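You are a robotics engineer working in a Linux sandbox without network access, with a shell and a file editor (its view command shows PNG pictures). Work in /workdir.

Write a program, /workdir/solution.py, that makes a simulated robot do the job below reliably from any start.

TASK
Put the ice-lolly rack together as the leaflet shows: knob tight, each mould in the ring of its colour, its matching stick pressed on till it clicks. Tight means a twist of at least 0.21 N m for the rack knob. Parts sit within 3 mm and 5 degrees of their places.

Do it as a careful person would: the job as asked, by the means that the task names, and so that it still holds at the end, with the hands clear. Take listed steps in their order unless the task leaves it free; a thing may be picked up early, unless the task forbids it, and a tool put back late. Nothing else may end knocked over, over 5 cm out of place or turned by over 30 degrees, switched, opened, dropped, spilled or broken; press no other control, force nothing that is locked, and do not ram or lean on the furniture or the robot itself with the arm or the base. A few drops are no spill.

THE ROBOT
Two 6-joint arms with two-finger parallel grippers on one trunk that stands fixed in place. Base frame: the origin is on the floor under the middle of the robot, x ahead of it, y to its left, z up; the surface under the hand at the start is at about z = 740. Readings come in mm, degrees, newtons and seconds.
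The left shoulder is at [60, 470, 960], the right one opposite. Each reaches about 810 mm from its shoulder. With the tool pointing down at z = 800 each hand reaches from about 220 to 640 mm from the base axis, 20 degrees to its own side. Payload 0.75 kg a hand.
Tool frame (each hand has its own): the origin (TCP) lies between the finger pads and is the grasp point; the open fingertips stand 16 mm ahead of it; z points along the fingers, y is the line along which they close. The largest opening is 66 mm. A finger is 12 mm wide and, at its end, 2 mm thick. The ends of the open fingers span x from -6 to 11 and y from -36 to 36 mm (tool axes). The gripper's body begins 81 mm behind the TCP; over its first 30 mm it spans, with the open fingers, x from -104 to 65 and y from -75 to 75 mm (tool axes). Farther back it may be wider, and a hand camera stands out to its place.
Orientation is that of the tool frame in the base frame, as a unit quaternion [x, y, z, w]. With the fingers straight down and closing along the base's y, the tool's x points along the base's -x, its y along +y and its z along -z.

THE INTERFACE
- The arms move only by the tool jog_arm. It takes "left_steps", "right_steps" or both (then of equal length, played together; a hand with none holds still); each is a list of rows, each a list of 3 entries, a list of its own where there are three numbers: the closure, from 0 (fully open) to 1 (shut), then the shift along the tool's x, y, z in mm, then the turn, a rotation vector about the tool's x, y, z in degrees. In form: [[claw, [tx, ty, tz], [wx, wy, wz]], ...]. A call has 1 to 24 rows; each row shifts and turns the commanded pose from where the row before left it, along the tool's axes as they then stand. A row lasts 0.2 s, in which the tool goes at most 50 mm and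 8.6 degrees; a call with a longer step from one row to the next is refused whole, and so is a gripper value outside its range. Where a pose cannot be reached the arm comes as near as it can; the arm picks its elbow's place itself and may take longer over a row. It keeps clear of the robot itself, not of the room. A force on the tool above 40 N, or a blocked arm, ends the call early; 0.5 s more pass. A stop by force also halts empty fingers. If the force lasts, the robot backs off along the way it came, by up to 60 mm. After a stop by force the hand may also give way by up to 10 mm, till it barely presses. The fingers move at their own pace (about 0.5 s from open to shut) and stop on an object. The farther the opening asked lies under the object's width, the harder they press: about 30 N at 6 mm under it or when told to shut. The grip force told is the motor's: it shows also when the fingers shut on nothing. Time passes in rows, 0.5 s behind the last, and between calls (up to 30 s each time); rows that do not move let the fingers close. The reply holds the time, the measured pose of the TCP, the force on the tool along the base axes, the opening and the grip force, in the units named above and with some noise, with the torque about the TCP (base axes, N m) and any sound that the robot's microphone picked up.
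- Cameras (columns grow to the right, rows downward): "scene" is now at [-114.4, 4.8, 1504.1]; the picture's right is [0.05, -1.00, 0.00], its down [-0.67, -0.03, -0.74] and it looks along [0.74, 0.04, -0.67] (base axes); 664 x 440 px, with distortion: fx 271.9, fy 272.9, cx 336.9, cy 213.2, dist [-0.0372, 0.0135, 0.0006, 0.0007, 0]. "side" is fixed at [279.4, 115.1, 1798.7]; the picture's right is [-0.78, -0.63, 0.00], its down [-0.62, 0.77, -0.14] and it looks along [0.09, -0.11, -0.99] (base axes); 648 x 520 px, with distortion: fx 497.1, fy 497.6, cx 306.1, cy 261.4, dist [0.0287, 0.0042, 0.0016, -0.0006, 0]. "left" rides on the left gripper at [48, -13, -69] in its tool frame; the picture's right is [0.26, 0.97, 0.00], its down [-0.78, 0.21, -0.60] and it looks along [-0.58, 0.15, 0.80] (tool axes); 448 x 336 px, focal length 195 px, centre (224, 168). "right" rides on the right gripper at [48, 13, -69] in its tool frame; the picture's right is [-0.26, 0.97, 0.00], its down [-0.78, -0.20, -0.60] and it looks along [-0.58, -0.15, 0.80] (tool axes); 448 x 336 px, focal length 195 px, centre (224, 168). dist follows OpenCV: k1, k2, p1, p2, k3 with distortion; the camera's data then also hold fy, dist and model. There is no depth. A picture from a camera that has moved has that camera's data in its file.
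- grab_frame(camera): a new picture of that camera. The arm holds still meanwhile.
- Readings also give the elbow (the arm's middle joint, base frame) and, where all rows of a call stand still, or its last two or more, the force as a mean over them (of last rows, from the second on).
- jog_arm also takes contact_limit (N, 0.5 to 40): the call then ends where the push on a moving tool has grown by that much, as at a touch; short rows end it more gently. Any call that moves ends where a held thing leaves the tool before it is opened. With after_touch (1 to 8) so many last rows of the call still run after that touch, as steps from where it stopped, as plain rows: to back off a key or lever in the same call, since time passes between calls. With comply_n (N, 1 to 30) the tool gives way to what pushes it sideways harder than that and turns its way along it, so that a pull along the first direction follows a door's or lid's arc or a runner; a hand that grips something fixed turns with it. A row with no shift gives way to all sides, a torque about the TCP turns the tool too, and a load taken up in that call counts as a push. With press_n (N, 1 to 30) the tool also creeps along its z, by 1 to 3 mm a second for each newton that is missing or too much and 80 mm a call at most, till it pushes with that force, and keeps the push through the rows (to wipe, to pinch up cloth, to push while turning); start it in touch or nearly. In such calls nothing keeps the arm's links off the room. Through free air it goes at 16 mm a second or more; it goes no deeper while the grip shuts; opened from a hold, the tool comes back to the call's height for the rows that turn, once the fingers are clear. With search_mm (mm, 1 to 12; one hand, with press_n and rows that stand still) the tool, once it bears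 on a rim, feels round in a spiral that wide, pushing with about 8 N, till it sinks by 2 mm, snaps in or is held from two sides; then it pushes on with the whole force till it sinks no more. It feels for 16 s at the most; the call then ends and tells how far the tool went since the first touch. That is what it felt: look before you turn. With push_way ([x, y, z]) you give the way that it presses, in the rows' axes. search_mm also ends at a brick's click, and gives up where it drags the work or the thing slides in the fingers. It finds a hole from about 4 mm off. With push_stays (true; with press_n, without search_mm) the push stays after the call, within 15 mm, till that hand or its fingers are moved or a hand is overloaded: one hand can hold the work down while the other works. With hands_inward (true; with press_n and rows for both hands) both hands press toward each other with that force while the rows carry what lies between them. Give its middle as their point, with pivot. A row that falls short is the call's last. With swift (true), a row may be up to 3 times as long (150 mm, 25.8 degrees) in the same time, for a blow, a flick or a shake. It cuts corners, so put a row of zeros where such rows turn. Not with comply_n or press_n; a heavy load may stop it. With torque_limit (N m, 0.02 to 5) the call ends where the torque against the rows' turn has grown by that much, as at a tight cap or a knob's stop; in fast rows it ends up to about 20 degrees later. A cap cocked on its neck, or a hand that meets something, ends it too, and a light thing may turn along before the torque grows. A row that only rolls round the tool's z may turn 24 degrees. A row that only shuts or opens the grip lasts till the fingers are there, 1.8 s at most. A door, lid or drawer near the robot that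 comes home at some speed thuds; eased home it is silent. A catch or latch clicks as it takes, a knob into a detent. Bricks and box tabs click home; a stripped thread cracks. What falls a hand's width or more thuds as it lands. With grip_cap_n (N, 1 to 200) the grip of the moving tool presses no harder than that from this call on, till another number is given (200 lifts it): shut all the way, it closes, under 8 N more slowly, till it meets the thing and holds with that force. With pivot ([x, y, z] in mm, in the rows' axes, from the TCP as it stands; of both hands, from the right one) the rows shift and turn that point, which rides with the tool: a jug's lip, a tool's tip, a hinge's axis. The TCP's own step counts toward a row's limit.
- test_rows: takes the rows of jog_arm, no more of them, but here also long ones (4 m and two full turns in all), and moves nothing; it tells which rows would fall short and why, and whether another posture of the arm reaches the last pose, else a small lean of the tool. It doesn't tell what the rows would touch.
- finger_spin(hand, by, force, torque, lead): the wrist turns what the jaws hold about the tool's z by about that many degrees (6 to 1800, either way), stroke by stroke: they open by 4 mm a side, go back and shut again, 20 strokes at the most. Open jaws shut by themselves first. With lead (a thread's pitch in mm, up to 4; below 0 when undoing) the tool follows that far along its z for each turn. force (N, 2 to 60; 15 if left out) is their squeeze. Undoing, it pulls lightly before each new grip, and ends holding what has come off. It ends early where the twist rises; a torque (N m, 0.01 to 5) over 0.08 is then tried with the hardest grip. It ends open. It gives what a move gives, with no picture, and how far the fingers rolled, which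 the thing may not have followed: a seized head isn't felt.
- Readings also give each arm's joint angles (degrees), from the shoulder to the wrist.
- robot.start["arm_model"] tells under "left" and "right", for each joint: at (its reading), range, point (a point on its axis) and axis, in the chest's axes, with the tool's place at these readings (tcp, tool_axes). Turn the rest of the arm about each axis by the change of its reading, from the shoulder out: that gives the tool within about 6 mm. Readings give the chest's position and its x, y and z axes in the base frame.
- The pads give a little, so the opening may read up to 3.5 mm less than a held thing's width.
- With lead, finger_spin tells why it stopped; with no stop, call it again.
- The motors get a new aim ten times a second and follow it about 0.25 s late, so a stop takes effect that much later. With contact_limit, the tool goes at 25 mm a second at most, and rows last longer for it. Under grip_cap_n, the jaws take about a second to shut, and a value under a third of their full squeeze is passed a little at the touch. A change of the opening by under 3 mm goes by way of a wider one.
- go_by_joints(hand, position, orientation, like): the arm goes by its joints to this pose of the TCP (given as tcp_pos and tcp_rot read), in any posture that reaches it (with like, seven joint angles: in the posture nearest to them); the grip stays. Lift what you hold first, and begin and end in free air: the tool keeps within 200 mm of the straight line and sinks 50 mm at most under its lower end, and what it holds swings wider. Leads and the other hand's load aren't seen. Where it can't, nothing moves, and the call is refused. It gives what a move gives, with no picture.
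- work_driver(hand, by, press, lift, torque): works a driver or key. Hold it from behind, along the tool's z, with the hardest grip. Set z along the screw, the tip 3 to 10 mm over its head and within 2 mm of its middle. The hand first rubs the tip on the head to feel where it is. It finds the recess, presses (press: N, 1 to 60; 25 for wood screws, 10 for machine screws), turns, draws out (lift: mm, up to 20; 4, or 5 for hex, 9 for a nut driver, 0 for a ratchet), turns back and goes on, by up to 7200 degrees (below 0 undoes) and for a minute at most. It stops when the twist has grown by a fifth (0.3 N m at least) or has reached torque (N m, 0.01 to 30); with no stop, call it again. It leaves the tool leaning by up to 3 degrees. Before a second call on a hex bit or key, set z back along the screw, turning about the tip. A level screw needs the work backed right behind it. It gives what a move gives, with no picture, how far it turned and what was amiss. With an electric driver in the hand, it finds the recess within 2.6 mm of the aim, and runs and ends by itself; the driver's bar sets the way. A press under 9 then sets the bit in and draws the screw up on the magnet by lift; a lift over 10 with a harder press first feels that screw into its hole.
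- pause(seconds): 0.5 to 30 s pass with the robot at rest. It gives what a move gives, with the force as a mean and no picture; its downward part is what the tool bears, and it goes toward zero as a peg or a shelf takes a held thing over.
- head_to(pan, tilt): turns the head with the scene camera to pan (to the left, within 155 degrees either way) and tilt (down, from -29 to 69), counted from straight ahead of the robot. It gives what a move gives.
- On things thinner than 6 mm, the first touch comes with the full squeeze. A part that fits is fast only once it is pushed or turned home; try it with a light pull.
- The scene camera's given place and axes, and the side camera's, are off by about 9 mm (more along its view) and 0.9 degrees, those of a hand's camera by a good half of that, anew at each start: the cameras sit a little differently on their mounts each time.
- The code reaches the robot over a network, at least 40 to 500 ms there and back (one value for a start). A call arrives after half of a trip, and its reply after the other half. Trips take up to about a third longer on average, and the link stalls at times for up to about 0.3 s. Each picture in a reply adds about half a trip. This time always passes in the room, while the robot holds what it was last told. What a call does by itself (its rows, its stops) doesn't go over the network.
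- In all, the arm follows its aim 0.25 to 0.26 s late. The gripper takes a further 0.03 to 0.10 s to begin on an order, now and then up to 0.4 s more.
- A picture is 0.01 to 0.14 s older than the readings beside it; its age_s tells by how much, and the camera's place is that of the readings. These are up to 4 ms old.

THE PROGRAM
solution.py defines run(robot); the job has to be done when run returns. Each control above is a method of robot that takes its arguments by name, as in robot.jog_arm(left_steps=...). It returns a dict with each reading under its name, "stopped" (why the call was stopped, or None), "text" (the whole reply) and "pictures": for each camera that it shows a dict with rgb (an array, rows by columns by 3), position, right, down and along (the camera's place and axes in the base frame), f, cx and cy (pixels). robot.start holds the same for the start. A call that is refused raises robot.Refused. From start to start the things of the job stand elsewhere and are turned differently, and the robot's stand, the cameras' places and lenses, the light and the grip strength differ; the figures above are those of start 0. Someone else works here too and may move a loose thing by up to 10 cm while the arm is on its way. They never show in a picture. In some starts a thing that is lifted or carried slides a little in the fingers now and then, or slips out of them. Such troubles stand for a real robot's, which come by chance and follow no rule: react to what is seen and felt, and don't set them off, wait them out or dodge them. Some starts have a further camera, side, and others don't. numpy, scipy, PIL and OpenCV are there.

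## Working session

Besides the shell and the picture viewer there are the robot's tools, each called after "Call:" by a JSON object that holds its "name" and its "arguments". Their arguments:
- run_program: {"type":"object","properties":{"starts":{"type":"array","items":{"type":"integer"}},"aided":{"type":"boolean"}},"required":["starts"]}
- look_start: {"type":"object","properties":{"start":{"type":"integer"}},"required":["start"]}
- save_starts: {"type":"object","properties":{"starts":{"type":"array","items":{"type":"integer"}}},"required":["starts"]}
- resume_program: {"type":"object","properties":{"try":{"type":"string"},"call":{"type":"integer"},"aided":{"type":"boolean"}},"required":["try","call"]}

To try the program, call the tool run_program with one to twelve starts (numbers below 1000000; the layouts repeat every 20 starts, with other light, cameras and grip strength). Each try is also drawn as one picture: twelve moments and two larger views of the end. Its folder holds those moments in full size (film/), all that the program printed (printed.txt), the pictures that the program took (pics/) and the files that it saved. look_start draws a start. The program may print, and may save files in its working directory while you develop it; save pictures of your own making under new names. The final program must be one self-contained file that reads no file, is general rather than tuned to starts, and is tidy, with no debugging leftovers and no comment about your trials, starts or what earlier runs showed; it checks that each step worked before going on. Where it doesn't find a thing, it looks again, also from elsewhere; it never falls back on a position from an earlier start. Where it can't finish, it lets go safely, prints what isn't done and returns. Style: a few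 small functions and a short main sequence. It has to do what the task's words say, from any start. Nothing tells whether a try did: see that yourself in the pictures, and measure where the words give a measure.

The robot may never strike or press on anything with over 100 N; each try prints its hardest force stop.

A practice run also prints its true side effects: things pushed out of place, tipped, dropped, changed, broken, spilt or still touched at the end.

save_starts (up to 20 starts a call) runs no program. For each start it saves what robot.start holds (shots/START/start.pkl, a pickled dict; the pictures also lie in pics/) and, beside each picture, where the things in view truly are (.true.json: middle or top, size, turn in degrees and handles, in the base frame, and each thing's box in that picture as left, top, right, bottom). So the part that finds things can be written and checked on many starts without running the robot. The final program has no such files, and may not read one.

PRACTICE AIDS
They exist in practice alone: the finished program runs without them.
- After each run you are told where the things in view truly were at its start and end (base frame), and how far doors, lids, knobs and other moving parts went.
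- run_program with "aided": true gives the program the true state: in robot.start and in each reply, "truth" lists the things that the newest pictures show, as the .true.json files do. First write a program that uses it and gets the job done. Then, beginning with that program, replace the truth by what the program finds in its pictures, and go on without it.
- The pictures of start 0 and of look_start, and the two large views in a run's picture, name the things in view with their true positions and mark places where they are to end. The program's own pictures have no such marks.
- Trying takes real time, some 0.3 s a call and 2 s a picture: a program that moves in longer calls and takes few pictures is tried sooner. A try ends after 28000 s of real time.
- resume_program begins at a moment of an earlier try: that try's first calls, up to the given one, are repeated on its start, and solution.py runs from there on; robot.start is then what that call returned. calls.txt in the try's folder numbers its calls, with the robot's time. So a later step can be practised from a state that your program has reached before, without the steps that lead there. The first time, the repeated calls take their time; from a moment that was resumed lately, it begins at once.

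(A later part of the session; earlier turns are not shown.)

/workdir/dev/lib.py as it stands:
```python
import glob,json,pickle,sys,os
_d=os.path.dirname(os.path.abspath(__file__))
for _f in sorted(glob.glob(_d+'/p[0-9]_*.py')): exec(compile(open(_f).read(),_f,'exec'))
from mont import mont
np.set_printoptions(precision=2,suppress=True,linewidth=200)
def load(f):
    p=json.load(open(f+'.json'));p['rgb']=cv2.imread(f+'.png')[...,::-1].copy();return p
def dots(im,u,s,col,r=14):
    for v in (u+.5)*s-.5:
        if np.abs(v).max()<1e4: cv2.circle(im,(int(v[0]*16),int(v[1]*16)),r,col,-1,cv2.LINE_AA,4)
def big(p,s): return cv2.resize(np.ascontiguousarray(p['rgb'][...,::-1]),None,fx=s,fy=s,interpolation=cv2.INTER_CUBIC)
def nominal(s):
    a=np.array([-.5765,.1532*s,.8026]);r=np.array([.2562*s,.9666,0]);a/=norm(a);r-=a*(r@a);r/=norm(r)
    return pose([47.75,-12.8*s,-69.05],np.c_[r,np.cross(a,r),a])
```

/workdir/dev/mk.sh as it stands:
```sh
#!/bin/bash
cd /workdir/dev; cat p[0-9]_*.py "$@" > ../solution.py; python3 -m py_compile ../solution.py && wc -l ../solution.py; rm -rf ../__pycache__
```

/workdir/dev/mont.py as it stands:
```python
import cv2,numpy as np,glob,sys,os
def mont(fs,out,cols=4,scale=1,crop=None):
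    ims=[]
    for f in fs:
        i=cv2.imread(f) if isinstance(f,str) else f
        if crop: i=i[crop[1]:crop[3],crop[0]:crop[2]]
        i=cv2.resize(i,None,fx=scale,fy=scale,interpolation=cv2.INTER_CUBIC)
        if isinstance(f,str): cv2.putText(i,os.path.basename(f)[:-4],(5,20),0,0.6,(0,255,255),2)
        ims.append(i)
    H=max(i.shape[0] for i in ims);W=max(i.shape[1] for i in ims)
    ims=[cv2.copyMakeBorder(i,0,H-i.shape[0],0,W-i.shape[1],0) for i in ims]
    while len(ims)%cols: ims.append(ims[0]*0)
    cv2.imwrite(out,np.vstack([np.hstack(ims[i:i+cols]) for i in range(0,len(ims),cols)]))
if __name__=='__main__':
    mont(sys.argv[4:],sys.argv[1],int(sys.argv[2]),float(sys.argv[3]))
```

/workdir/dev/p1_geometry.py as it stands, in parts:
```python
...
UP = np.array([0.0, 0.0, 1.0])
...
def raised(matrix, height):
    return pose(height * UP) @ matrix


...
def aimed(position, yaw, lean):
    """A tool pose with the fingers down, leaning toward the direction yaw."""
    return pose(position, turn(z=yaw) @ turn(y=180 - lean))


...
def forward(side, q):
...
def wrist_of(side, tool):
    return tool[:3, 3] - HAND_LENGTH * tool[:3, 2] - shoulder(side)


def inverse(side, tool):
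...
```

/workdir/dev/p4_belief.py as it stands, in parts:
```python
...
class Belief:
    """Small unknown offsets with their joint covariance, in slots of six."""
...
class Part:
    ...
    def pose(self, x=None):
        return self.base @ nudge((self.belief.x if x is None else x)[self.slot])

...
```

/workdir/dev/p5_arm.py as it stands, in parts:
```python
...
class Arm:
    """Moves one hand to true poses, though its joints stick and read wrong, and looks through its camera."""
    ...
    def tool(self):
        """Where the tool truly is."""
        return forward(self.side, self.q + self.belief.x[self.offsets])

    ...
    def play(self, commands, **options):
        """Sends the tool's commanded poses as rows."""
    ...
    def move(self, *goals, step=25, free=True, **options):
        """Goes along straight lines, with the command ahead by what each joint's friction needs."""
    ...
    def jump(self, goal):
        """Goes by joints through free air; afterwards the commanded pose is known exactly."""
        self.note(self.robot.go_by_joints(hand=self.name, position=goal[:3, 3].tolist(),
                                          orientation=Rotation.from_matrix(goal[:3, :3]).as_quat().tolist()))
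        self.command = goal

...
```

View /workdir/v/a.png

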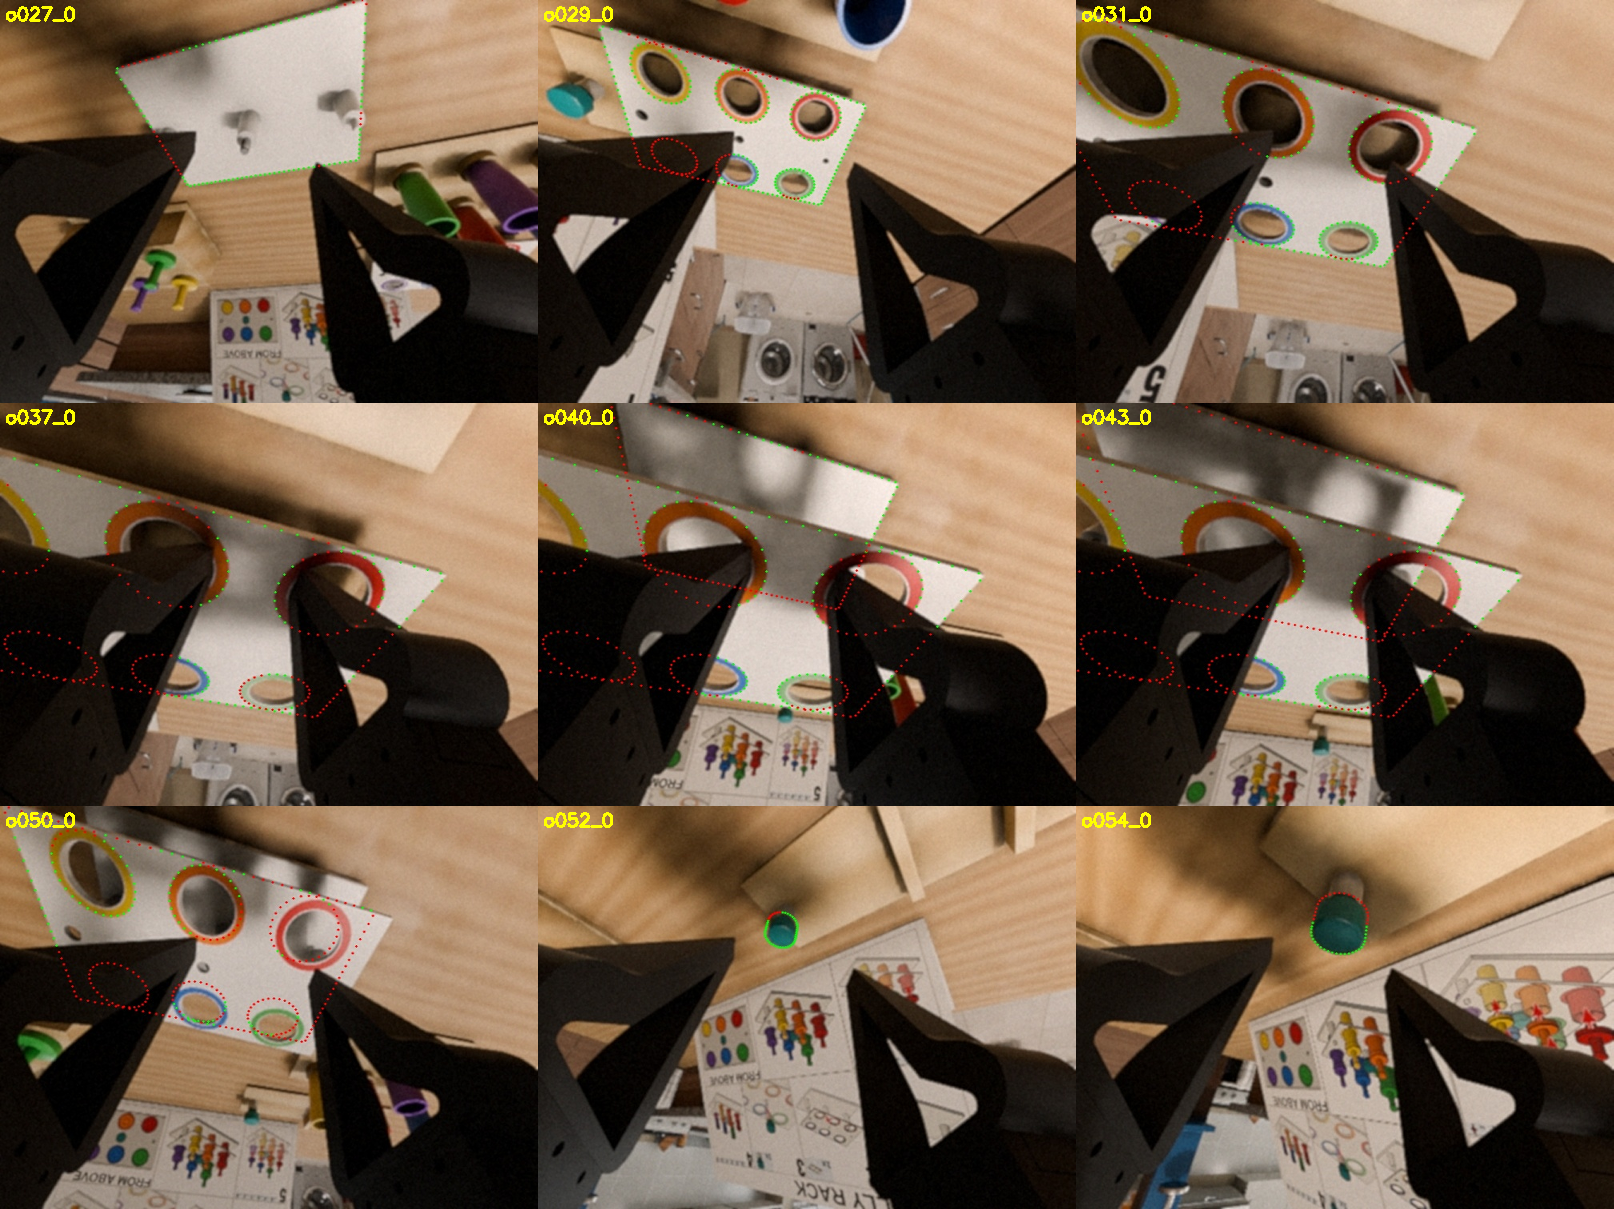

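```bash
cd /workdir/dev; cat > e5.py <<'E'
def run(robot):
    B=Belief();a=Arm(robot,'left',B);a.jump(aimed((300,100,900),0,5))
    a.move(aimed((278,31,830),0,5));D=[]
    def rec(tag): D.append((tag,a.command.copy(),{k:v for k,v in a.reply.items() if k.startswith('left')}))
    rad=wrist_of(1,a.command)*[1,1,0];rad/=norm(rad);tan=np.cross(UP,rad)
    for tag,d,pre in (('down',-UP,0),('in',-rad,8),('tan',tan,6)):
        a.play([pose(d*pre)@a.command]);rec(tag+'0')
        for i in range(22): a.play([pose(d*.3)@a.command]);rec(tag)
    a.move(raised(a.tool(),40))
    for rep in range(2):
      q0=a.q+[0,0,0,0,0,0]
      for k in (0,1.0): a.play([forward(1,q0+k*np.array([1,1.5,1.5,1,-1,1]))])
      for i in range(14):
        a.play([forward(1,q0+(1+(i+1)*(.06,.25)[rep])*np.array([1,1.5,1.5,1,-1,1]))]);rec('joint%d'%rep)
    _pk.dump(D,open('D.pkl','wb'))
E
./mk.sh e5.py dbg.py
```

```text
699 ../solution.py
```

Call:
{"name": "run_program", "arguments": {"starts": [0]}}

```text
start 0: the program ran to its end; ended at 91 s after 104 calls; force stops 0; side effects: none; picture: runs/007_start0/film.png
truly, at the start (base frame, mm): lolly stand middle [490.0, -4.0, 774.0], turned -91.0 degrees; lolly rack plate middle [627.0, 230.0, 770.0], turned -90.0 degrees; red lolly mould middle [497.0, 230.0, 789.0], turned 180.0 degrees; orange lolly mould middle [427.0, 300.0, 789.0], turned 180.0 degrees; yellow lolly mould middle [497.0, 160.0, 789.0], turned 180.0 degrees; green lolly mould middle [427.0, 160.0, 789.0], turned 180.0 degrees; blue lolly mould middle [497.0, 300.0, 789.0], turned 180.0 degrees; purple lolly mould middle [427.0, 230.0, 789.0], turned 180.0 degrees; rack knob middle [627.0, 85.0, 767.0], turned 180.0 degrees; red lolly stick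 middle [446.0, -303.0, 807.0], turned 177.0 degrees; orange lolly stick middle [516.0, -307.0, 807.0], turned 177.0 degrees; yellow lolly stick middle [522.0, -167.0, 807.0], turned 177.0 degrees; green lolly stick middle [452.0, -163.0, 807.0], turned 177.0 degrees; blue lolly stick middle [449.0, -233.0, 807.0], turned 177.0 degrees; purple lolly stick middle [519.0, -237.0, 807.0], turned 177.0 degrees; mould board middle [462.0, 230.0, 750.0], turned -90.0 degrees
truly, at the end (base frame, mm): lolly stand middle [490.0, -4.0, 774.0], turned -91.0 degrees; lolly rack plate middle [627.0, 230.0, 770.0], turned -90.0 degrees; red lolly mould middle [497.0, 230.0, 789.0], turned 180.0 degrees; orange lolly mould middle [427.0, 300.0, 789.0], turned 180.0 degrees; yellow lolly mould middle [497.0, 160.0, 789.0], turned 180.0 degrees; green lolly mould middle [427.0, 160.0, 789.0], turned 180.0 degrees; blue lolly mould middle [497.0, 300.0, 789.0], turned 180.0 degrees; purple lolly mould middle [427.0, 230.0, 789.0], turned 180.0 degrees; rack knob middle [627.0, 85.0, 767.0], turned 180.0 degrees; red lolly stick middle [446.0, -303.0, 807.0], turned 177.0 degrees; orange lolly stick middle [516.0, -307.0, 807.0], turned 177.0 degrees; yellow lolly stick middle [522.0, -167.0, 807.0], turned 177.0 degrees; green lolly stick middle [452.0, -163.0, 807.0], turned 177.0 degrees; blue lolly stick middle [449.0, -233.0, 807.0], turned 177.0 degrees; purple lolly stick middle [519.0, -237.0, 807.0], turned 177.0 degrees; mould board middle [462.0, 230.0, 750.0], turned -90.0 degrees
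```

```bash
cd /workdir/dev; cat > g15.py <<'E'
from lib import *
D=pickle.load(open('../runs/007_start0/D.pkl','rb'))
last=None
for tag,c,o in D:
    t=pose(o['left_tcp_pos'],Rotation.from_quat(o['left_tcp_rot']).as_matrix());q=inverse(1,t);qc=inverse(1,c)
    if tag[:3]+tag[-1:]*(tag[0]=='j')!=last: q0,qc0,t0,c0=q,qc,t,c;last=tag[:3]+tag[-1:]*(tag[0]=='j')
    w=wrist_of(1,t);rad=w*[1,1,0];rad/=norm(rad);F=np.array(o['left_wrist_force'])
    print(tag,'dcmd',(qc-qc0)[[0,1,2,4]],'dq',(q-q0)[[0,1,2,4]],'e',(qc-q),'Frad %.1f Fz %.1f'%(F@rad,F[2]),'dp',(t-t0-c+c0)[:3,3].round(1))
E
python3 g15.py
```

```text
down0 dcmd [0. 0. 0. 0.] dq [0. 0. 0. 0.] e [ 0.24 -0.2  -0.8  -0.32 -0.21  0.15] Frad -13.0 Fz 2.2 dp [0. 0. 0.]
down dcmd [ 0.    0.03  0.01 -0.04] dq [ 0.01  0.21 -0.19  0.09] e [ 0.22 -0.38 -0.6  -0.27 -0.34  0.12] Frad -14.8 Fz 2.4 dp [ 0.2 -0.3 -0.6]
down dcmd [ 0.    0.05  0.03 -0.08] dq [ 0.01  0.24 -0.26  0.13] e [ 0.22 -0.39 -0.51 -0.28 -0.42  0.13] Frad -14.1 Fz 3.0 dp [ 0.3 -0.5 -0.2]
down dcmd [ 0.    0.08  0.04 -0.13] dq [-0.01  0.21 -0.21 -0.  ] e [ 0.24 -0.33 -0.54 -0.33 -0.33  0.29] Frad -12.7 Fz 1.8 dp [ 0.4 -0.7  0.1]
down dcmd [ 0.    0.11  0.06 -0.17] dq [ 0.02  0.25 -0.33 -0.07] e [ 0.21 -0.35 -0.41 -0.26 -0.3   0.11] Frad -7.8 Fz 2.7 dp [ 0.7 -1.5  0.6]
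down dcmd [ 0.    0.14  0.07 -0.21] dq [ 0.03  0.29 -0.35 -0.09] e [ 0.21 -0.36 -0.38 -0.26 -0.33  0.11] Frad -10.0 Fz 2.5 dp [ 0.7 -1.6  0.7]
down dcmd [ 0.    0.16  0.09 -0.25] dq [ 0.02  0.26 -0.29 -0.22] e [ 0.22 -0.3  -0.42 -0.31 -0.24  0.14] Frad -8.4 Fz 2.7 dp [ 0.7 -1.8  1. ]
down dcmd [ 0.    0.19  0.1  -0.29] dq [ 0.02  0.27 -0.32 -0.21] e [ 0.21 -0.29 -0.37 -0.31 -0.29  0.14] Frad -5.9 Fz 2.5 dp [ 0.7 -1.9  1.3]
down dcmd [ 0.    0.22  0.12 -0.34] dq [ 0.03  0.3  -0.34 -0.21] e [ 0.21 -0.28 -0.34 -0.32 -0.33  0.14] Frad -5.1 Fz 3.2 dp [ 0.7 -2.   1.5]
down dcmd [ 0.    0.25  0.13 -0.38] dq [ 0.02  0.33 -0.29 -0.4 ] e [ 0.21 -0.29 -0.37 -0.36 -0.19  0.16] Frad -6.4 Fz 3.7 dp [ 0.7 -2.3  1.3]
down dcmd [ 0.    0.27  0.15 -0.42] dq [ 0.03  0.36 -0.32 -0.4 ] e [ 0.21 -0.29 -0.33 -0.37 -0.23  0.16] Frad -5.4 Fz 4.5 dp [ 0.7 -2.4  1.5]
down dcmd [ 0.    0.3   0.16 -0.46] dq [ 0.03  0.36 -0.31 -0.41] e [ 0.21 -0.27 -0.32 -0.37 -0.26  0.17] Frad -5.6 Fz 3.4 dp [ 0.7 -2.4  1.7]
down dcmd [ 0.    0.33  0.18 -0.5 ] dq [ 0.06  0.47 -0.33 -0.39] e [ 0.17 -0.34 -0.29 -0.32 -0.32  0.22] Frad -8.4 Fz 3.4 dp [ 0.5 -2.3  1.2]
down dcmd [ 0.    0.36  0.19 -0.54] dq [ 0.07  0.49 -0.35 -0.39] e [ 0.17 -0.34 -0.25 -0.32 -0.36  0.22] Frad -8.0 Fz 3.0 dp [ 0.5 -2.4  1.4]
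down dcmd [ 0.    0.38  0.2  -0.59] dq [ 0.04  0.59 -0.43 -0.41] e [ 0.19 -0.4  -0.16 -0.32 -0.39  0.25] Frad -6.9 Fz 3.3 dp [ 0.8 -2.6  1.3]
down dcmd [ 0.    0.41  0.22 -0.63] dq [ 0.05  0.61 -0.46 -0.41] e [ 0.19 -0.4  -0.12 -0.32 -0.43  0.25] Frad -6.3 Fz 3.8 dp [ 0.8 -2.7  1.5]
down dcmd [ 0.    0.44  0.23 -0.67] dq [ 0.05  0.62 -0.45 -0.42] e [ 0.19 -0.38 -0.11 -0.33 -0.46  0.25] Frad -6.2 Fz 3.1 dp [ 0.8 -2.7  1.7]
down dcmd [ 0.    0.47  0.25 -0.71] dq [ 0.1   0.56 -0.27 -0.79] e [ 0.14 -0.3  -0.28 -0.29 -0.13  0.17] Frad -2.8 Fz 3.7 dp [ 0.6 -3.2  1.7]
down dcmd [ 0.    0.5   0.26 -0.75] dq [ 0.12  0.63 -0.39 -0.65] e [ 0.12 -0.34 -0.15 -0.25 -0.31  0.14] Frad -4.1 Fz 3.9 dp [ 0.6 -3.2  1.9]
down dcmd [ 0.    0.52  0.27 -0.79] dq [ 0.12  0.65 -0.38 -0.67] e [ 0.12 -0.33 -0.15 -0.25 -0.33  0.14] Frad -4.5 Fz 3.3 dp [ 0.6 -3.2  2. ]
down dcmd [ 0.    0.55  0.29 -0.84] dq [ 0.12  0.73 -0.38 -0.76] e [ 0.11 -0.39 -0.13 -0.25 -0.29  0.13] Frad -3.7 Fz 3.3 dp [ 0.6 -3.3  1.6]
down dcmd [ 0.    0.58  0.3  -0.88] dq [ 0.12  0.75 -0.37 -0.78] e [ 0.11 -0.38 -0.13 -0.25 -0.3   0.13] Frad -3.0 Fz 4.2 dp [ 0.6 -3.3  1.7]
down dcmd [ 0.    0.61  0.32 -0.92] dq [ 0.12  0.75 -0.33 -0.81] e [ 0.12 -0.34 -0.15 -0.25 -0.32  0.14] Frad -2.8 Fz 4.8 dp [ 0.6 -3.2  1.9]
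in0 dcmd [0. 0. 0. 0.] dq [0. 0. 0. 0.] e [ 0.11 -1.75  0.38 -0.23 -0.31  0.2 ] Frad 10.8 Fz -1.1 dp [0. 0. 0.]
in dcmd [0. 0. 0. 0.] dq [0. 0. 0. 0.] e [ 0.11 -1.78  0.27 -0.3  -0.32  0.24] Frad 12.2 Fz -0.3 dp [0. 0. 0.]
in dcmd [ 0.   -0.05  0.09 -0.04] dq [-0.01 -0.02  0.06 -0.04] e [ 0.12 -1.81  0.31 -0.3  -0.32  0.25] Frad 11.8 Fz -0.7 dp [ 0.1 -0.1 -0.1]
in dcmd [ 0.   -0.1   0.18 -0.08] dq [-0.   -0.04  0.1  -0.06] e [ 0.11 -1.84  0.36 -0.3  -0.34  0.24] Frad 10.4 Fz -0.9 dp [ 0.1 -0.2 -0.1]
in dcmd [ 0.   -0.15  0.28 -0.12] dq [-0.01 -0.05  0.13 -0.09] e [ 0.12 -1.89  0.42 -0.3  -0.36  0.25] Frad 12.5 Fz -0.2 dp [ 0.3 -0.4 -0.2]
in dcmd [ 0.   -0.2   0.37 -0.17] dq [-0.02 -0.12  0.29 -0.17] e [ 0.13 -1.87  0.35 -0.3  -0.31  0.26] Frad 11.3 Fz -1.6 dp [ 0.3 -0.2 -0.3]
in dcmd [ 0.   -0.25  0.46 -0.21] dq [-0.03 -0.12  0.36 -0.24] e [ 0.14 -1.92  0.38 -0.3  -0.29  0.27] Frad 11.3 Fz -0.5 dp [ 0.4 -0.3 -0.6]
in dcmd [ 0.   -0.3   0.55 -0.25] dq [ 0.01 -0.1   0.63 -0.31] e [ 0.1  -1.99  0.2  -0.18 -0.25  0.15] Frad 12.8 Fz -1.8 dp [-0.1  0.8 -2. ]
in dcmd [ 0.   -0.35  0.65 -0.29] dq [-0.   -0.12  0.68 -0.35] e [ 0.11 -2.02  0.23 -0.18 -0.25  0.16] Frad 12.5 Fz -2.6 dp [ 0.1  0.7 -2.1]
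in dcmd [ 0.   -0.4   0.74 -0.33] dq [ 0.   -0.14  0.73 -0.37] e [ 0.11 -2.05  0.29 -0.18 -0.28  0.16] Frad 11.7 Fz -2.0 dp [ 0.1  0.5 -2.1]
in dcmd [ 0.   -0.45  0.83 -0.37] dq [-0.   -0.15  0.75 -0.39] e [ 0.11 -2.09  0.35 -0.18 -0.31  0.17] Frad 10.3 Fz -1.9 dp [ 0.2  0.3 -2.1]
in dcmd [ 0.   -0.51  0.92 -0.41] dq [-0.05 -0.21  1.11 -0.65] e [ 0.15 -2.08  0.08 -0.3  -0.08  0.25] Frad 14.4 Fz -2.1 dp [-0.2  1.2 -3.3]
in dcmd [ 0.   -0.56  1.01 -0.45] dq [-0.04 -0.24  1.23 -0.78] e [ 0.15 -2.1   0.05 -0.17  0.    0.17] Frad 13.7 Fz -2.5 dp [ 0.2  1.2 -3.5]
in dcmd [ 0.   -0.61  1.1  -0.5 ] dq [-0.02 -0.2   1.15 -0.64] e [ 0.13 -2.19  0.22 -0.12 -0.18  0.26] Frad 14.3 Fz -2.8 dp [ 0.3  1.  -3.5]
in dcmd [ 0.   -0.66  1.2  -0.54] dq [-0.07 -0.25  1.27 -0.66] e [ 0.18 -2.19  0.2  -0.25 -0.19  0.38] Frad 13.3 Fz -2.7 dp [ 0.2  1.2 -3.6]
in dcmd [ 0.   -0.71  1.29 -0.58] dq [-0.07 -0.27  1.5  -0.88] e [ 0.18 -2.22  0.06 -0.24 -0.02  0.35] Frad 14.2 Fz -2.3 dp [ 0.   1.6 -4.5]
in dcmd [ 0.   -0.76  1.38 -0.62] dq [-0.07 -0.28  1.53 -0.89] e [ 0.18 -2.26  0.12 -0.24 -0.05  0.36] Frad 13.6 Fz -2.5 dp [ 0.2  1.4 -4.5]
in dcmd [ 0.   -0.81  1.47 -0.66] dq [-0.04 -0.33  1.67 -0.87] e [ 0.15 -2.25  0.07 -0.19 -0.1   0.3 ] Frad 14.9 Fz -3.0 dp [-0.1  1.8 -4.7]
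in dcmd [ 0.   -0.86  1.56 -0.7 ] dq [-0.05 -0.36  1.7  -0.87] e [ 0.16 -2.28  0.14 -0.19 -0.15  0.31] Frad 14.5 Fz -3.5 dp [ 0.   1.7 -4.6]
in dcmd [ 0.   -0.91  1.65 -0.74] dq [-0.05 -0.36  1.81 -0.99] e [ 0.16 -2.33  0.11 -0.19 -0.07  0.31] Frad 15.1 Fz -3.5 dp [ 0.   1.7 -5.1]
in dcmd [ 0.   -0.96  1.74 -0.78] dq [-0.06 -0.37  1.84 -1.  ] e [ 0.17 -2.37  0.18 -0.19 -0.1   0.32] Frad 14.3 Fz -3.3 dp [ 0.2  1.5 -5.1]
in dcmd [ 0.   -1.01  1.83 -0.82] dq [-0.06 -0.37  2.   -0.91] e [ 0.17 -2.42  0.11 -0.21 -0.23  0.33] Frad 16.0 Fz -3.8 dp [-0.3  2.4 -5.9]
in dcmd [ 0.   -1.06  1.92 -0.86] dq [-0.07 -0.42  2.08 -1.04] e [ 0.18 -2.42  0.12 -0.26 -0.14  0.37] Frad 12.7 Fz -3.6 dp [-0.2  2.1 -5.8]
tan0 dcmd [0. 0. 0. 0.] dq [0. 0. 0. 0.] e [-0.06 -2.4   0.08 -0.08 -0.1  -0.2 ] Frad 14.6 Fz -3.5 dp [0. 0. 0.]
tan dcmd [-0.04  0.   -0.   -0.  ] dq [-0.13 -0.05  0.07 -0.03] e [ 0.03 -2.35  0.   -0.08 -0.07 -0.11] Frad 13.2 Fz -3.5 dp [0.6 0.6 0.1]
tan dcmd [-0.07  0.   -0.   -0.01] dq [-0.15 -0.07  0.08 -0.03] e [ 0.01 -2.33 -0.01 -0.08 -0.08 -0.13] Frad 13.2 Fz -3.4 dp [0.5 0.6 0.2]
tan dcmd [-0.11  0.   -0.   -0.01] dq [-0.16 -0.08  0.11 -0.04] e [-0.02 -2.31 -0.04 -0.08 -0.07 -0.16] Frad 13.2 Fz -4.2 dp [0.2 0.5 0.2]
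tan dcmd [-0.15  0.   -0.01 -0.01] dq [-0.16 -0.11  0.14 -0.04] e [-0.05 -2.29 -0.06 -0.07 -0.07 -0.2 ] Frad 12.7 Fz -3.2 dp [-0.1  0.5  0.3]
tan dcmd [-0.18  0.   -0.01 -0.01] dq [-0.25 -0.1   0.1  -0.02] e [ 0.   -2.3  -0.03 -0.08 -0.1  -0.14] Frad 7.1 Fz -3.4 dp [0.3 0.6 0.4]
tan dcmd [-0.22  0.   -0.01 -0.01] dq [-0.28 -0.18  0.22 -0.17] e [ 0.   -2.22 -0.15 -0.12  0.05 -0.12] Frad 10.0 Fz -3.8 dp [0.2 0.6 0.5]
tan dcmd [-0.26  0.01 -0.01 -0.02] dq [-0.35 -0.18  0.2  -0.16] e [ 0.03 -2.21 -0.14 -0.12  0.03 -0.09] Frad 5.9 Fz -4.1 dp [0.4 0.6 0.6]
tan dcmd [-0.29  0.01 -0.01 -0.02] dq [-0.37 -0.2   0.22 -0.15] e [ 0.01 -2.19 -0.15 -0.12  0.03 -0.11] Frad 9.2 Fz -4.2 dp [0.2 0.6 0.7]
tan dcmd [-0.33  0.01 -0.01 -0.02] dq [-0.44 -0.26  0.22 -0.1 ] e [ 0.04 -2.13 -0.15 -0.12 -0.03 -0.07] Frad 5.8 Fz -4.3 dp [0.4 0.8 1.2]
tan dcmd [-0.37  0.01 -0.01 -0.02] dq [-0.44 -0.25  0.17 -0.06] e [ 0.01 -2.14 -0.11 -0.12 -0.07 -0.1 ] Frad 5.3 Fz -4.8 dp [0.3 0.6 1.3]
tan dcmd [-0.4   0.01 -0.02 -0.03] dq [-0.45 -0.26  0.15 -0.03] e [-0.01 -2.13 -0.09 -0.12 -0.1  -0.13] Frad 5.6 Fz -4.1 dp [0.1 0.4 1.5]
tan dcmd [-0.44  0.01 -0.02 -0.03] dq [-0.49 -0.29  0.21 -0.11] e [-0.01 -2.1  -0.15  0.01 -0.02 -0.2 ] Frad 4.8 Fz -2.5 dp [0.4 0.6 1.5]
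tan dcmd [-0.47  0.01 -0.02 -0.03] dq [-0.51 -0.29  0.18 -0.08] e [-0.03 -2.1  -0.12  0.01 -0.05 -0.21] Frad 5.2 Fz -3.5 dp [0.3 0.5 1.6]
tan dcmd [-0.51  0.01 -0.02 -0.03] dq [-0.59 -0.38  0.29 -0.21] e [ 0.01 -2.01 -0.23 -0.04  0.08 -0.04] Frad 3.6 Fz -3.9 dp [0.5 0.6 1.9]
tan dcmd [-0.55  0.01 -0.02 -0.04] dq [-0.6  -0.39  0.26 -0.17] e [-0.01 -2.   -0.21 -0.04  0.03 -0.18] Frad 3.0 Fz -3.6 dp [0.3 0.4 2.1]
tan dcmd [-0.58  0.01 -0.03 -0.04] dq [-0.6  -0.38  0.22 -0.14] e [-0.04 -2.01 -0.17 -0.04  0.   -0.2 ] Frad 3.7 Fz -3.8 dp [0.1 0.2 2.2]
tan dcmd [-0.62  0.02 -0.03 -0.04] dq [-0.62 -0.39  0.2  -0.11] e [-0.07 -1.99 -0.15 -0.04 -0.03 -0.23] Frad 3.6 Fz -4.1 dp [-0.   0.1  2.4]
tan dcmd [-0.66  0.02 -0.03 -0.04] dq [-0.63 -0.36  0.11 -0.06] e [-0.09 -2.02 -0.07 -0.04 -0.09 -0.25] Frad 4.5 Fz -3.9 dp [-0.1 -0.2  2.5]
tan dcmd [-0.69  0.02 -0.03 -0.04] dq [-0.79 -0.37  0.09 -0.04] e [ 0.03 -2.01 -0.04 -0.05 -0.11 -0.01] Frad 7.6 Fz -2.3 dp [0.8 0.1 2.7]
tan dcmd [-0.73  0.02 -0.03 -0.05] dq [-0.8  -0.37  0.07 -0.02] e [ 0.   -2.01 -0.03 -0.05 -0.13 -0.15] Frad 7.4 Fz -3.1 dp [0.6 0.  2.8]
tan dcmd [-0.77  0.02 -0.04 -0.05] dq [-0.91 -0.41  0.1  -0.02] e [ 0.08 -1.97 -0.06 -0.05 -0.13  0.05] Frad 0.3 Fz -4.2 dp [1.2 0.4 3. ]
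tan dcmd [-0.8   0.02 -0.04 -0.05] dq [-0.92 -0.41  0.05  0.03] e [ 0.05 -1.97 -0.01 -0.05 -0.18  0.02] Frad 3.0 Fz -3.3 dp [1.  0.2 3.2]
joint0 dcmd [0. 0. 0. 0.] dq [0. 0. 0. 0.] e [ 0.31 -0.34  0.13  0.12 -0.16  0.26] Frad 4.3 Fz 3.9 dp [0. 0. 0.]
joint0 dcmd [ 0.06  0.09  0.09 -0.06] dq [ 0.1   0.06  0.09 -0.25] e [ 0.27 -0.3   0.14  0.13  0.02  0.23] Frad 3.4 Fz 4.8 dp [ 0.  -0.8  0.3]
joint0 dcmd [ 0.12  0.18  0.18 -0.12] dq [ 0.24  0.26  0.14 -0.29] e [ 0.19 -0.42  0.17  0.3   0.    0.2 ] Frad -2.0 Fz 2.8 dp [-0.1 -0.8 -0.5]
joint0 dcmd [ 0.18  0.27  0.27 -0.18] dq [ 0.27  0.26  0.18 -0.28] e [ 0.21 -0.33  0.22  0.24 -0.06  0.18] Frad 2.9 Fz 4.1 dp [ 0.  -1.   0.5]
joint0 dcmd [ 0.24  0.36  0.36 -0.24] dq [ 0.4   0.4   0.27 -0.28] e [ 0.14 -0.38  0.23  0.41 -0.12  0.04] Frad 4.3 Fz 3.8 dp [-0.1 -0.8  0.1]
joint0 dcmd [ 0.3   0.45  0.45 -0.3 ] dq [ 0.36  0.71  0.47 -0.21] e [ 0.24 -0.6   0.11 -0.08 -0.25  0.41] Frad -8.4 Fz 1.7 dp [-1.5  0.5 -2.2]
joint0 dcmd [ 0.36  0.54  0.54 -0.36] dq [ 0.34  0.73  0.45 -0.32] e [ 0.32 -0.53  0.23 -0.07 -0.21  0.51] Frad 3.7 Fz 4.3 dp [-0.4 -0.1 -1.2]
joint0 dcmd [ 0.42  0.63  0.63 -0.42] dq [ 0.34  0.68  0.67 -0.49] e [ 0.38 -0.39  0.09 -0.01 -0.09  0.56] Frad 4.8 Fz 4.0 dp [ 0.1  0.2 -0.6]
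joint0 dcmd [ 0.48  0.72  0.72 -0.48] dq [ 0.43  0.75  0.66 -0.69] e [ 0.35 -0.37  0.19  0.12  0.05  0.49] Frad -0.6 Fz 4.3 dp [ 0.7 -0.8  0. ]
joint0 dcmd [ 0.54  0.81  0.81 -0.54] dq [ 0.5   0.9   0.89 -0.71] e [ 0.34 -0.42  0.05  0.23  0.    0.56] Frad -3.9 Fz 3.4 dp [ 0.5  0.4 -1.1]
joint0 dcmd [ 0.6  0.9  0.9 -0.6] dq [ 0.67  0.97  0.78 -0.56] e [ 0.24 -0.41  0.25  0.33 -0.21  0.32] Frad 3.0 Fz 4.2 dp [ 0.2 -0.3 -0. ]
joint0 dcmd [ 0.66  0.99  0.99 -0.66] dq [ 0.67  0.95  1.17 -0.87] e [ 0.3  -0.3  -0.05  0.27  0.05 -0.03] Frad 4.9 Fz 5.1 dp [ 0.2  0.4 -0.5]
joint0 dcmd [ 0.72  1.08  1.08 -0.72] dq [ 0.69  1.03  1.15 -0.87] e [ 0.34 -0.28  0.07  0.21 -0.01  0.07] Frad 3.5 Fz 3.8 dp [ 0.5 -0.   0.2]
joint0 dcmd [ 0.78  1.17  1.17 -0.78] dq [ 0.81  1.19  1.17 -0.8 ] e [ 0.27 -0.35  0.13  0.25 -0.15  0.01] Frad -1.9 Fz 3.9 dp [ 0.1  0.  -0.1]
joint1 dcmd [0. 0. 0. 0.] dq [0. 0. 0. 0.] e [ 0.28 -0.11  0.13  0.2  -0.18  0.51] Frad 2.7 Fz 4.6 dp [0. 0. 0.]
joint1 dcmd [ 0.25  0.38  0.37 -0.25] dq [ 0.19  0.46  0.33 -0.36] e [ 0.34 -0.19  0.18 -0.1  -0.06  0.4 ] Frad 2.9 Fz 5.4 dp [-0.2 -0.5 -0.6]
joint1 dcmd [ 0.5   0.75  0.75 -0.5 ] dq [ 0.52  0.83  0.74 -0.65] e [ 0.26 -0.18  0.14  0.21 -0.02  0.39] Frad 4.0 Fz 4.5 dp [ 0.  -0.4 -0.6]
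joint1 dcmd [ 0.75  1.12  1.12 -0.75] dq [ 0.61  1.31  0.95 -0.7 ] e [ 0.42 -0.29  0.31  0.   -0.23  0.45] Frad 3.6 Fz 4.0 dp [ 0.6 -0.3 -0.7]
joint1 dcmd [ 1.   1.5  1.5 -1. ] dq [ 1.    1.56  1.58 -1.1 ] e [ 0.28 -0.16  0.06  0.28 -0.08  0.28] Frad 4.5 Fz 3.5 dp [ 0.   0.3 -0.7]
joint1 dcmd [ 1.25  1.88  1.87 -1.25] dq [ 1.23  1.83  1.96 -1.37] e [ 0.3  -0.06  0.05  0.08 -0.05  0.33] Frad 3.5 Fz 5.2 dp [-0.2 -0.2 -0. ]
joint1 dcmd [ 1.5   2.25  2.25 -1.5 ] dq [ 1.41  2.41  2.07 -1.4 ] e [ 0.37 -0.26  0.32  0.16 -0.28  0.49] Frad 2.8 Fz 5.2 dp [ 0.6 -0.2 -0.5]
joint1 dcmd [ 1.22  1.09  1.72 -1.45] dq [ 1.48  2.36  2.23 -1.55] e [ 0.02 -1.38 -0.37 -0.08 -0.07  0.07] Frad 1.8 Fz 2.6 dp [ -5.4   5.6 -11.6]
joint1 dcmd [ 1.25  1.16  1.67 -1.36] dq [ 1.52  2.43  2.18 -1.46] e [ 0.02 -1.38 -0.37 -0.08 -0.07  0.07] Frad 1.9 Fz 3.4 dp [ -5.4   5.6 -11.6]
joint1 dcmd [ 1.26  1.16  1.73 -1.41] dq [ 1.52  2.43  2.24 -1.52] e [ 0.02 -1.38 -0.37 -0.08 -0.07  0.07] Frad 1.5 Fz 4.5 dp [ -5.4   5.6 -11.6]
joint1 dcmd [ 1.29  1.2   1.7  -1.32] dq [ 1.55  2.47  2.21 -1.43] e [ 0.02 -1.38 -0.37 -0.08 -0.07  0.07] Frad 0.9 Fz 3.2 dp [ -5.4   5.6 -11.6]
joint1 dcmd [ 1.27  1.25  1.69 -1.32] dq [ 1.54  2.52  2.2  -1.42] e [ 0.02 -1.38 -0.37 -0.08 -0.07  0.07] Frad -0.9 Fz 3.4 dp [ -5.4   5.6 -11.5]
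joint1 dcmd [ 1.28  1.25  1.73 -1.36] dq [ 1.54  2.52  2.24 -1.47] e [ 0.02 -1.38 -0.37 -0.08 -0.07  0.07] Frad -0.8 Fz 4.3 dp [ -5.4   5.6 -11.5]
joint1 dcmd [ 1.3   1.25  1.78 -1.41] dq [ 1.56  2.52  2.29 -1.52] e [ 0.02 -1.37 -0.37 -0.08 -0.07  0.07] Frad 1.4 Fz 5.2 dp [ -5.4   5.6 -11.5]
```

```bash
cd /workdir/runs/007_start0; cut -c1-400 log.txt | head -8; python3 - <<'E'
import pickle
D=pickle.load(open('D.pkl','rb'))
for d in D[-10:-5]: print(d[2]['left_tcp_pos'],d[2]['left_joint angles'],d[1][:3,3])
E
```

```text
[1] go_by_joints {'hand': 'left', 'position': [300.0, 100.0, 900.0], 'orientation': [0.0, 0.9990482215818577, 0.0, 0.04361938736533601]} None []
[2] l move [278.  31. 830.] err [ 1.  -1.6  1.7] [-0.4 -0.   0.2] way ++---+ e [0.22, -0.22, -0.79, -0.27, -0.31, 0.11] F [-5.3, 13.4, 1.6] w 66.1 t 3.5
[72] l move [283.9  46.7 854.3] err [-0.4 -1.5 -0.4] [ 0.   0.2 -0.2] way +--++- e [0.16, -2.69, -0.47, -0.05, 0.07, 0.12] F [-0.9, 0.2, -7.0] w 66.1 t 63.3
[98] jog_arm {} None ["left hand out of reach, approached as far as the arm can: row 1 (row 1: the arm would meet the robot's body; short by 5.0 mm and 0.0 degrees)"]
[99] jog_arm {} None ["left hand out of reach, approached as far as the arm can: row 1 (row 1: the arm would meet the robot's body; short by 25.0 mm and 3.0 degrees)"]
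[100] jog_arm {} None ["left hand out of reach, approached as far as the arm can: row 1 (row 1: the arm would meet the robot's body; short by 30.0 mm and 3.0 degrees)"]
[101] jog_arm {} None ["left hand out of reach, approached as far as the arm can: row 1 (row 1: the arm would meet the robot's body; short by 36.0 mm and 4.0 degrees)"]
[102] jog_arm {} None ["left hand out of reach, approached as far as the arm can: row 1 (row 1: the arm would meet the robot's body; short by 41.0 mm and 4.0 degrees)"]
[230.8, 66.2, 774.2] [67.6, 37.6, 0.0, 91.4, -1.3, 58.1, 69.7] [228.23143691  64.7186737  775.16821818]
[227.0, 67.4, 770.6] [67.8, 38.0, 0.0, 91.7, -0.8, 58.0, 69.9] [224.68532655  66.40839744 770.83244772]
[224.3, 69.1, 765.8] [68.0, 38.5, 0.0, 91.9, -0.8, 57.9, 70.2] [221.14406781  68.16513871 766.53868839]
[223.9, 69.4, 765.5] [68.1, 38.5, 0.0, 91.9, -0.8, 57.9, 70.5] [226.74866709  62.6455564  777.29314244]
[223.7, 69.5, 765.2] [68.1, 38.5, 0.0, 92.0, -0.8, 57.9, 70.5] [226.54803812  62.73531146 776.99030001]
```

```bash
cd /workdir; ls; ls dev runs | head -100; wc -l dev/*.py; cat dev/mk.sh
```

```text
dev
pics
runs
shots
solution.py
start0
v
dev:
col.py
dbg.py
e1.py
e2.py
e3.py
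e4.py
e5.py
g1.py
g10.py
g11.py
g12.py
g13.py
g14.py
g15.py
g2.py
g3.py
g4.py
g5.py
g6.py
g7.py
g8.py
k1.py
k2.py
kin.py
lib.py
meas.py
mk.sh
mont.py
mot0.py
mounts.pkl
p1_geometry.py
p2_shapes.py
p3_vision.py
p4_belief.py
p5_arm.py
p6_task.py
plateposes.pkl
standposes.pkl

runs:
002_start0
003_start0
004_start0
004_start12
004_start8
005_start0
006_start0
007_start0
   26 dev/col.py
   73 dev/dbg.py
   49 dev/e1.py
   35 dev/e2.py
   44 dev/e3.py
   20 dev/e4.py
   15 dev/e5.py
   13 dev/g1.py
   24 dev/g10.py
   20 dev/g11.py
   42 dev/g12.py
    7 dev/g13.py
   11 dev/g14.py
    8 dev/g15.py
   23 dev/g2.py
   16 dev/g3.py
   58 dev/g4.py
   14 dev/g5.py
    8 dev/g6.py
   26 dev/g7.py
   13 dev/g8.py
   27 dev/k1.py
   29 dev/k2.py
   30 dev/kin.py
   14 dev/lib.py
   71 dev/meas.py
   15 dev/mont.py
   31 dev/mot0.py
   92 dev/p1_geometry.py
   66 dev/p2_shapes.py
   84 dev/p3_vision.py
   81 dev/p4_belief.py
  159 dev/p5_arm.py
  129 dev/p6_task.py
 1373 total
#!/bin/bash
cd /workdir/dev; cat p[0-9]_*.py "$@" > ../solution.py; python3 -m py_compile ../solution.py && wc -l ../solution.py; rm -rf ../__pycache__
```

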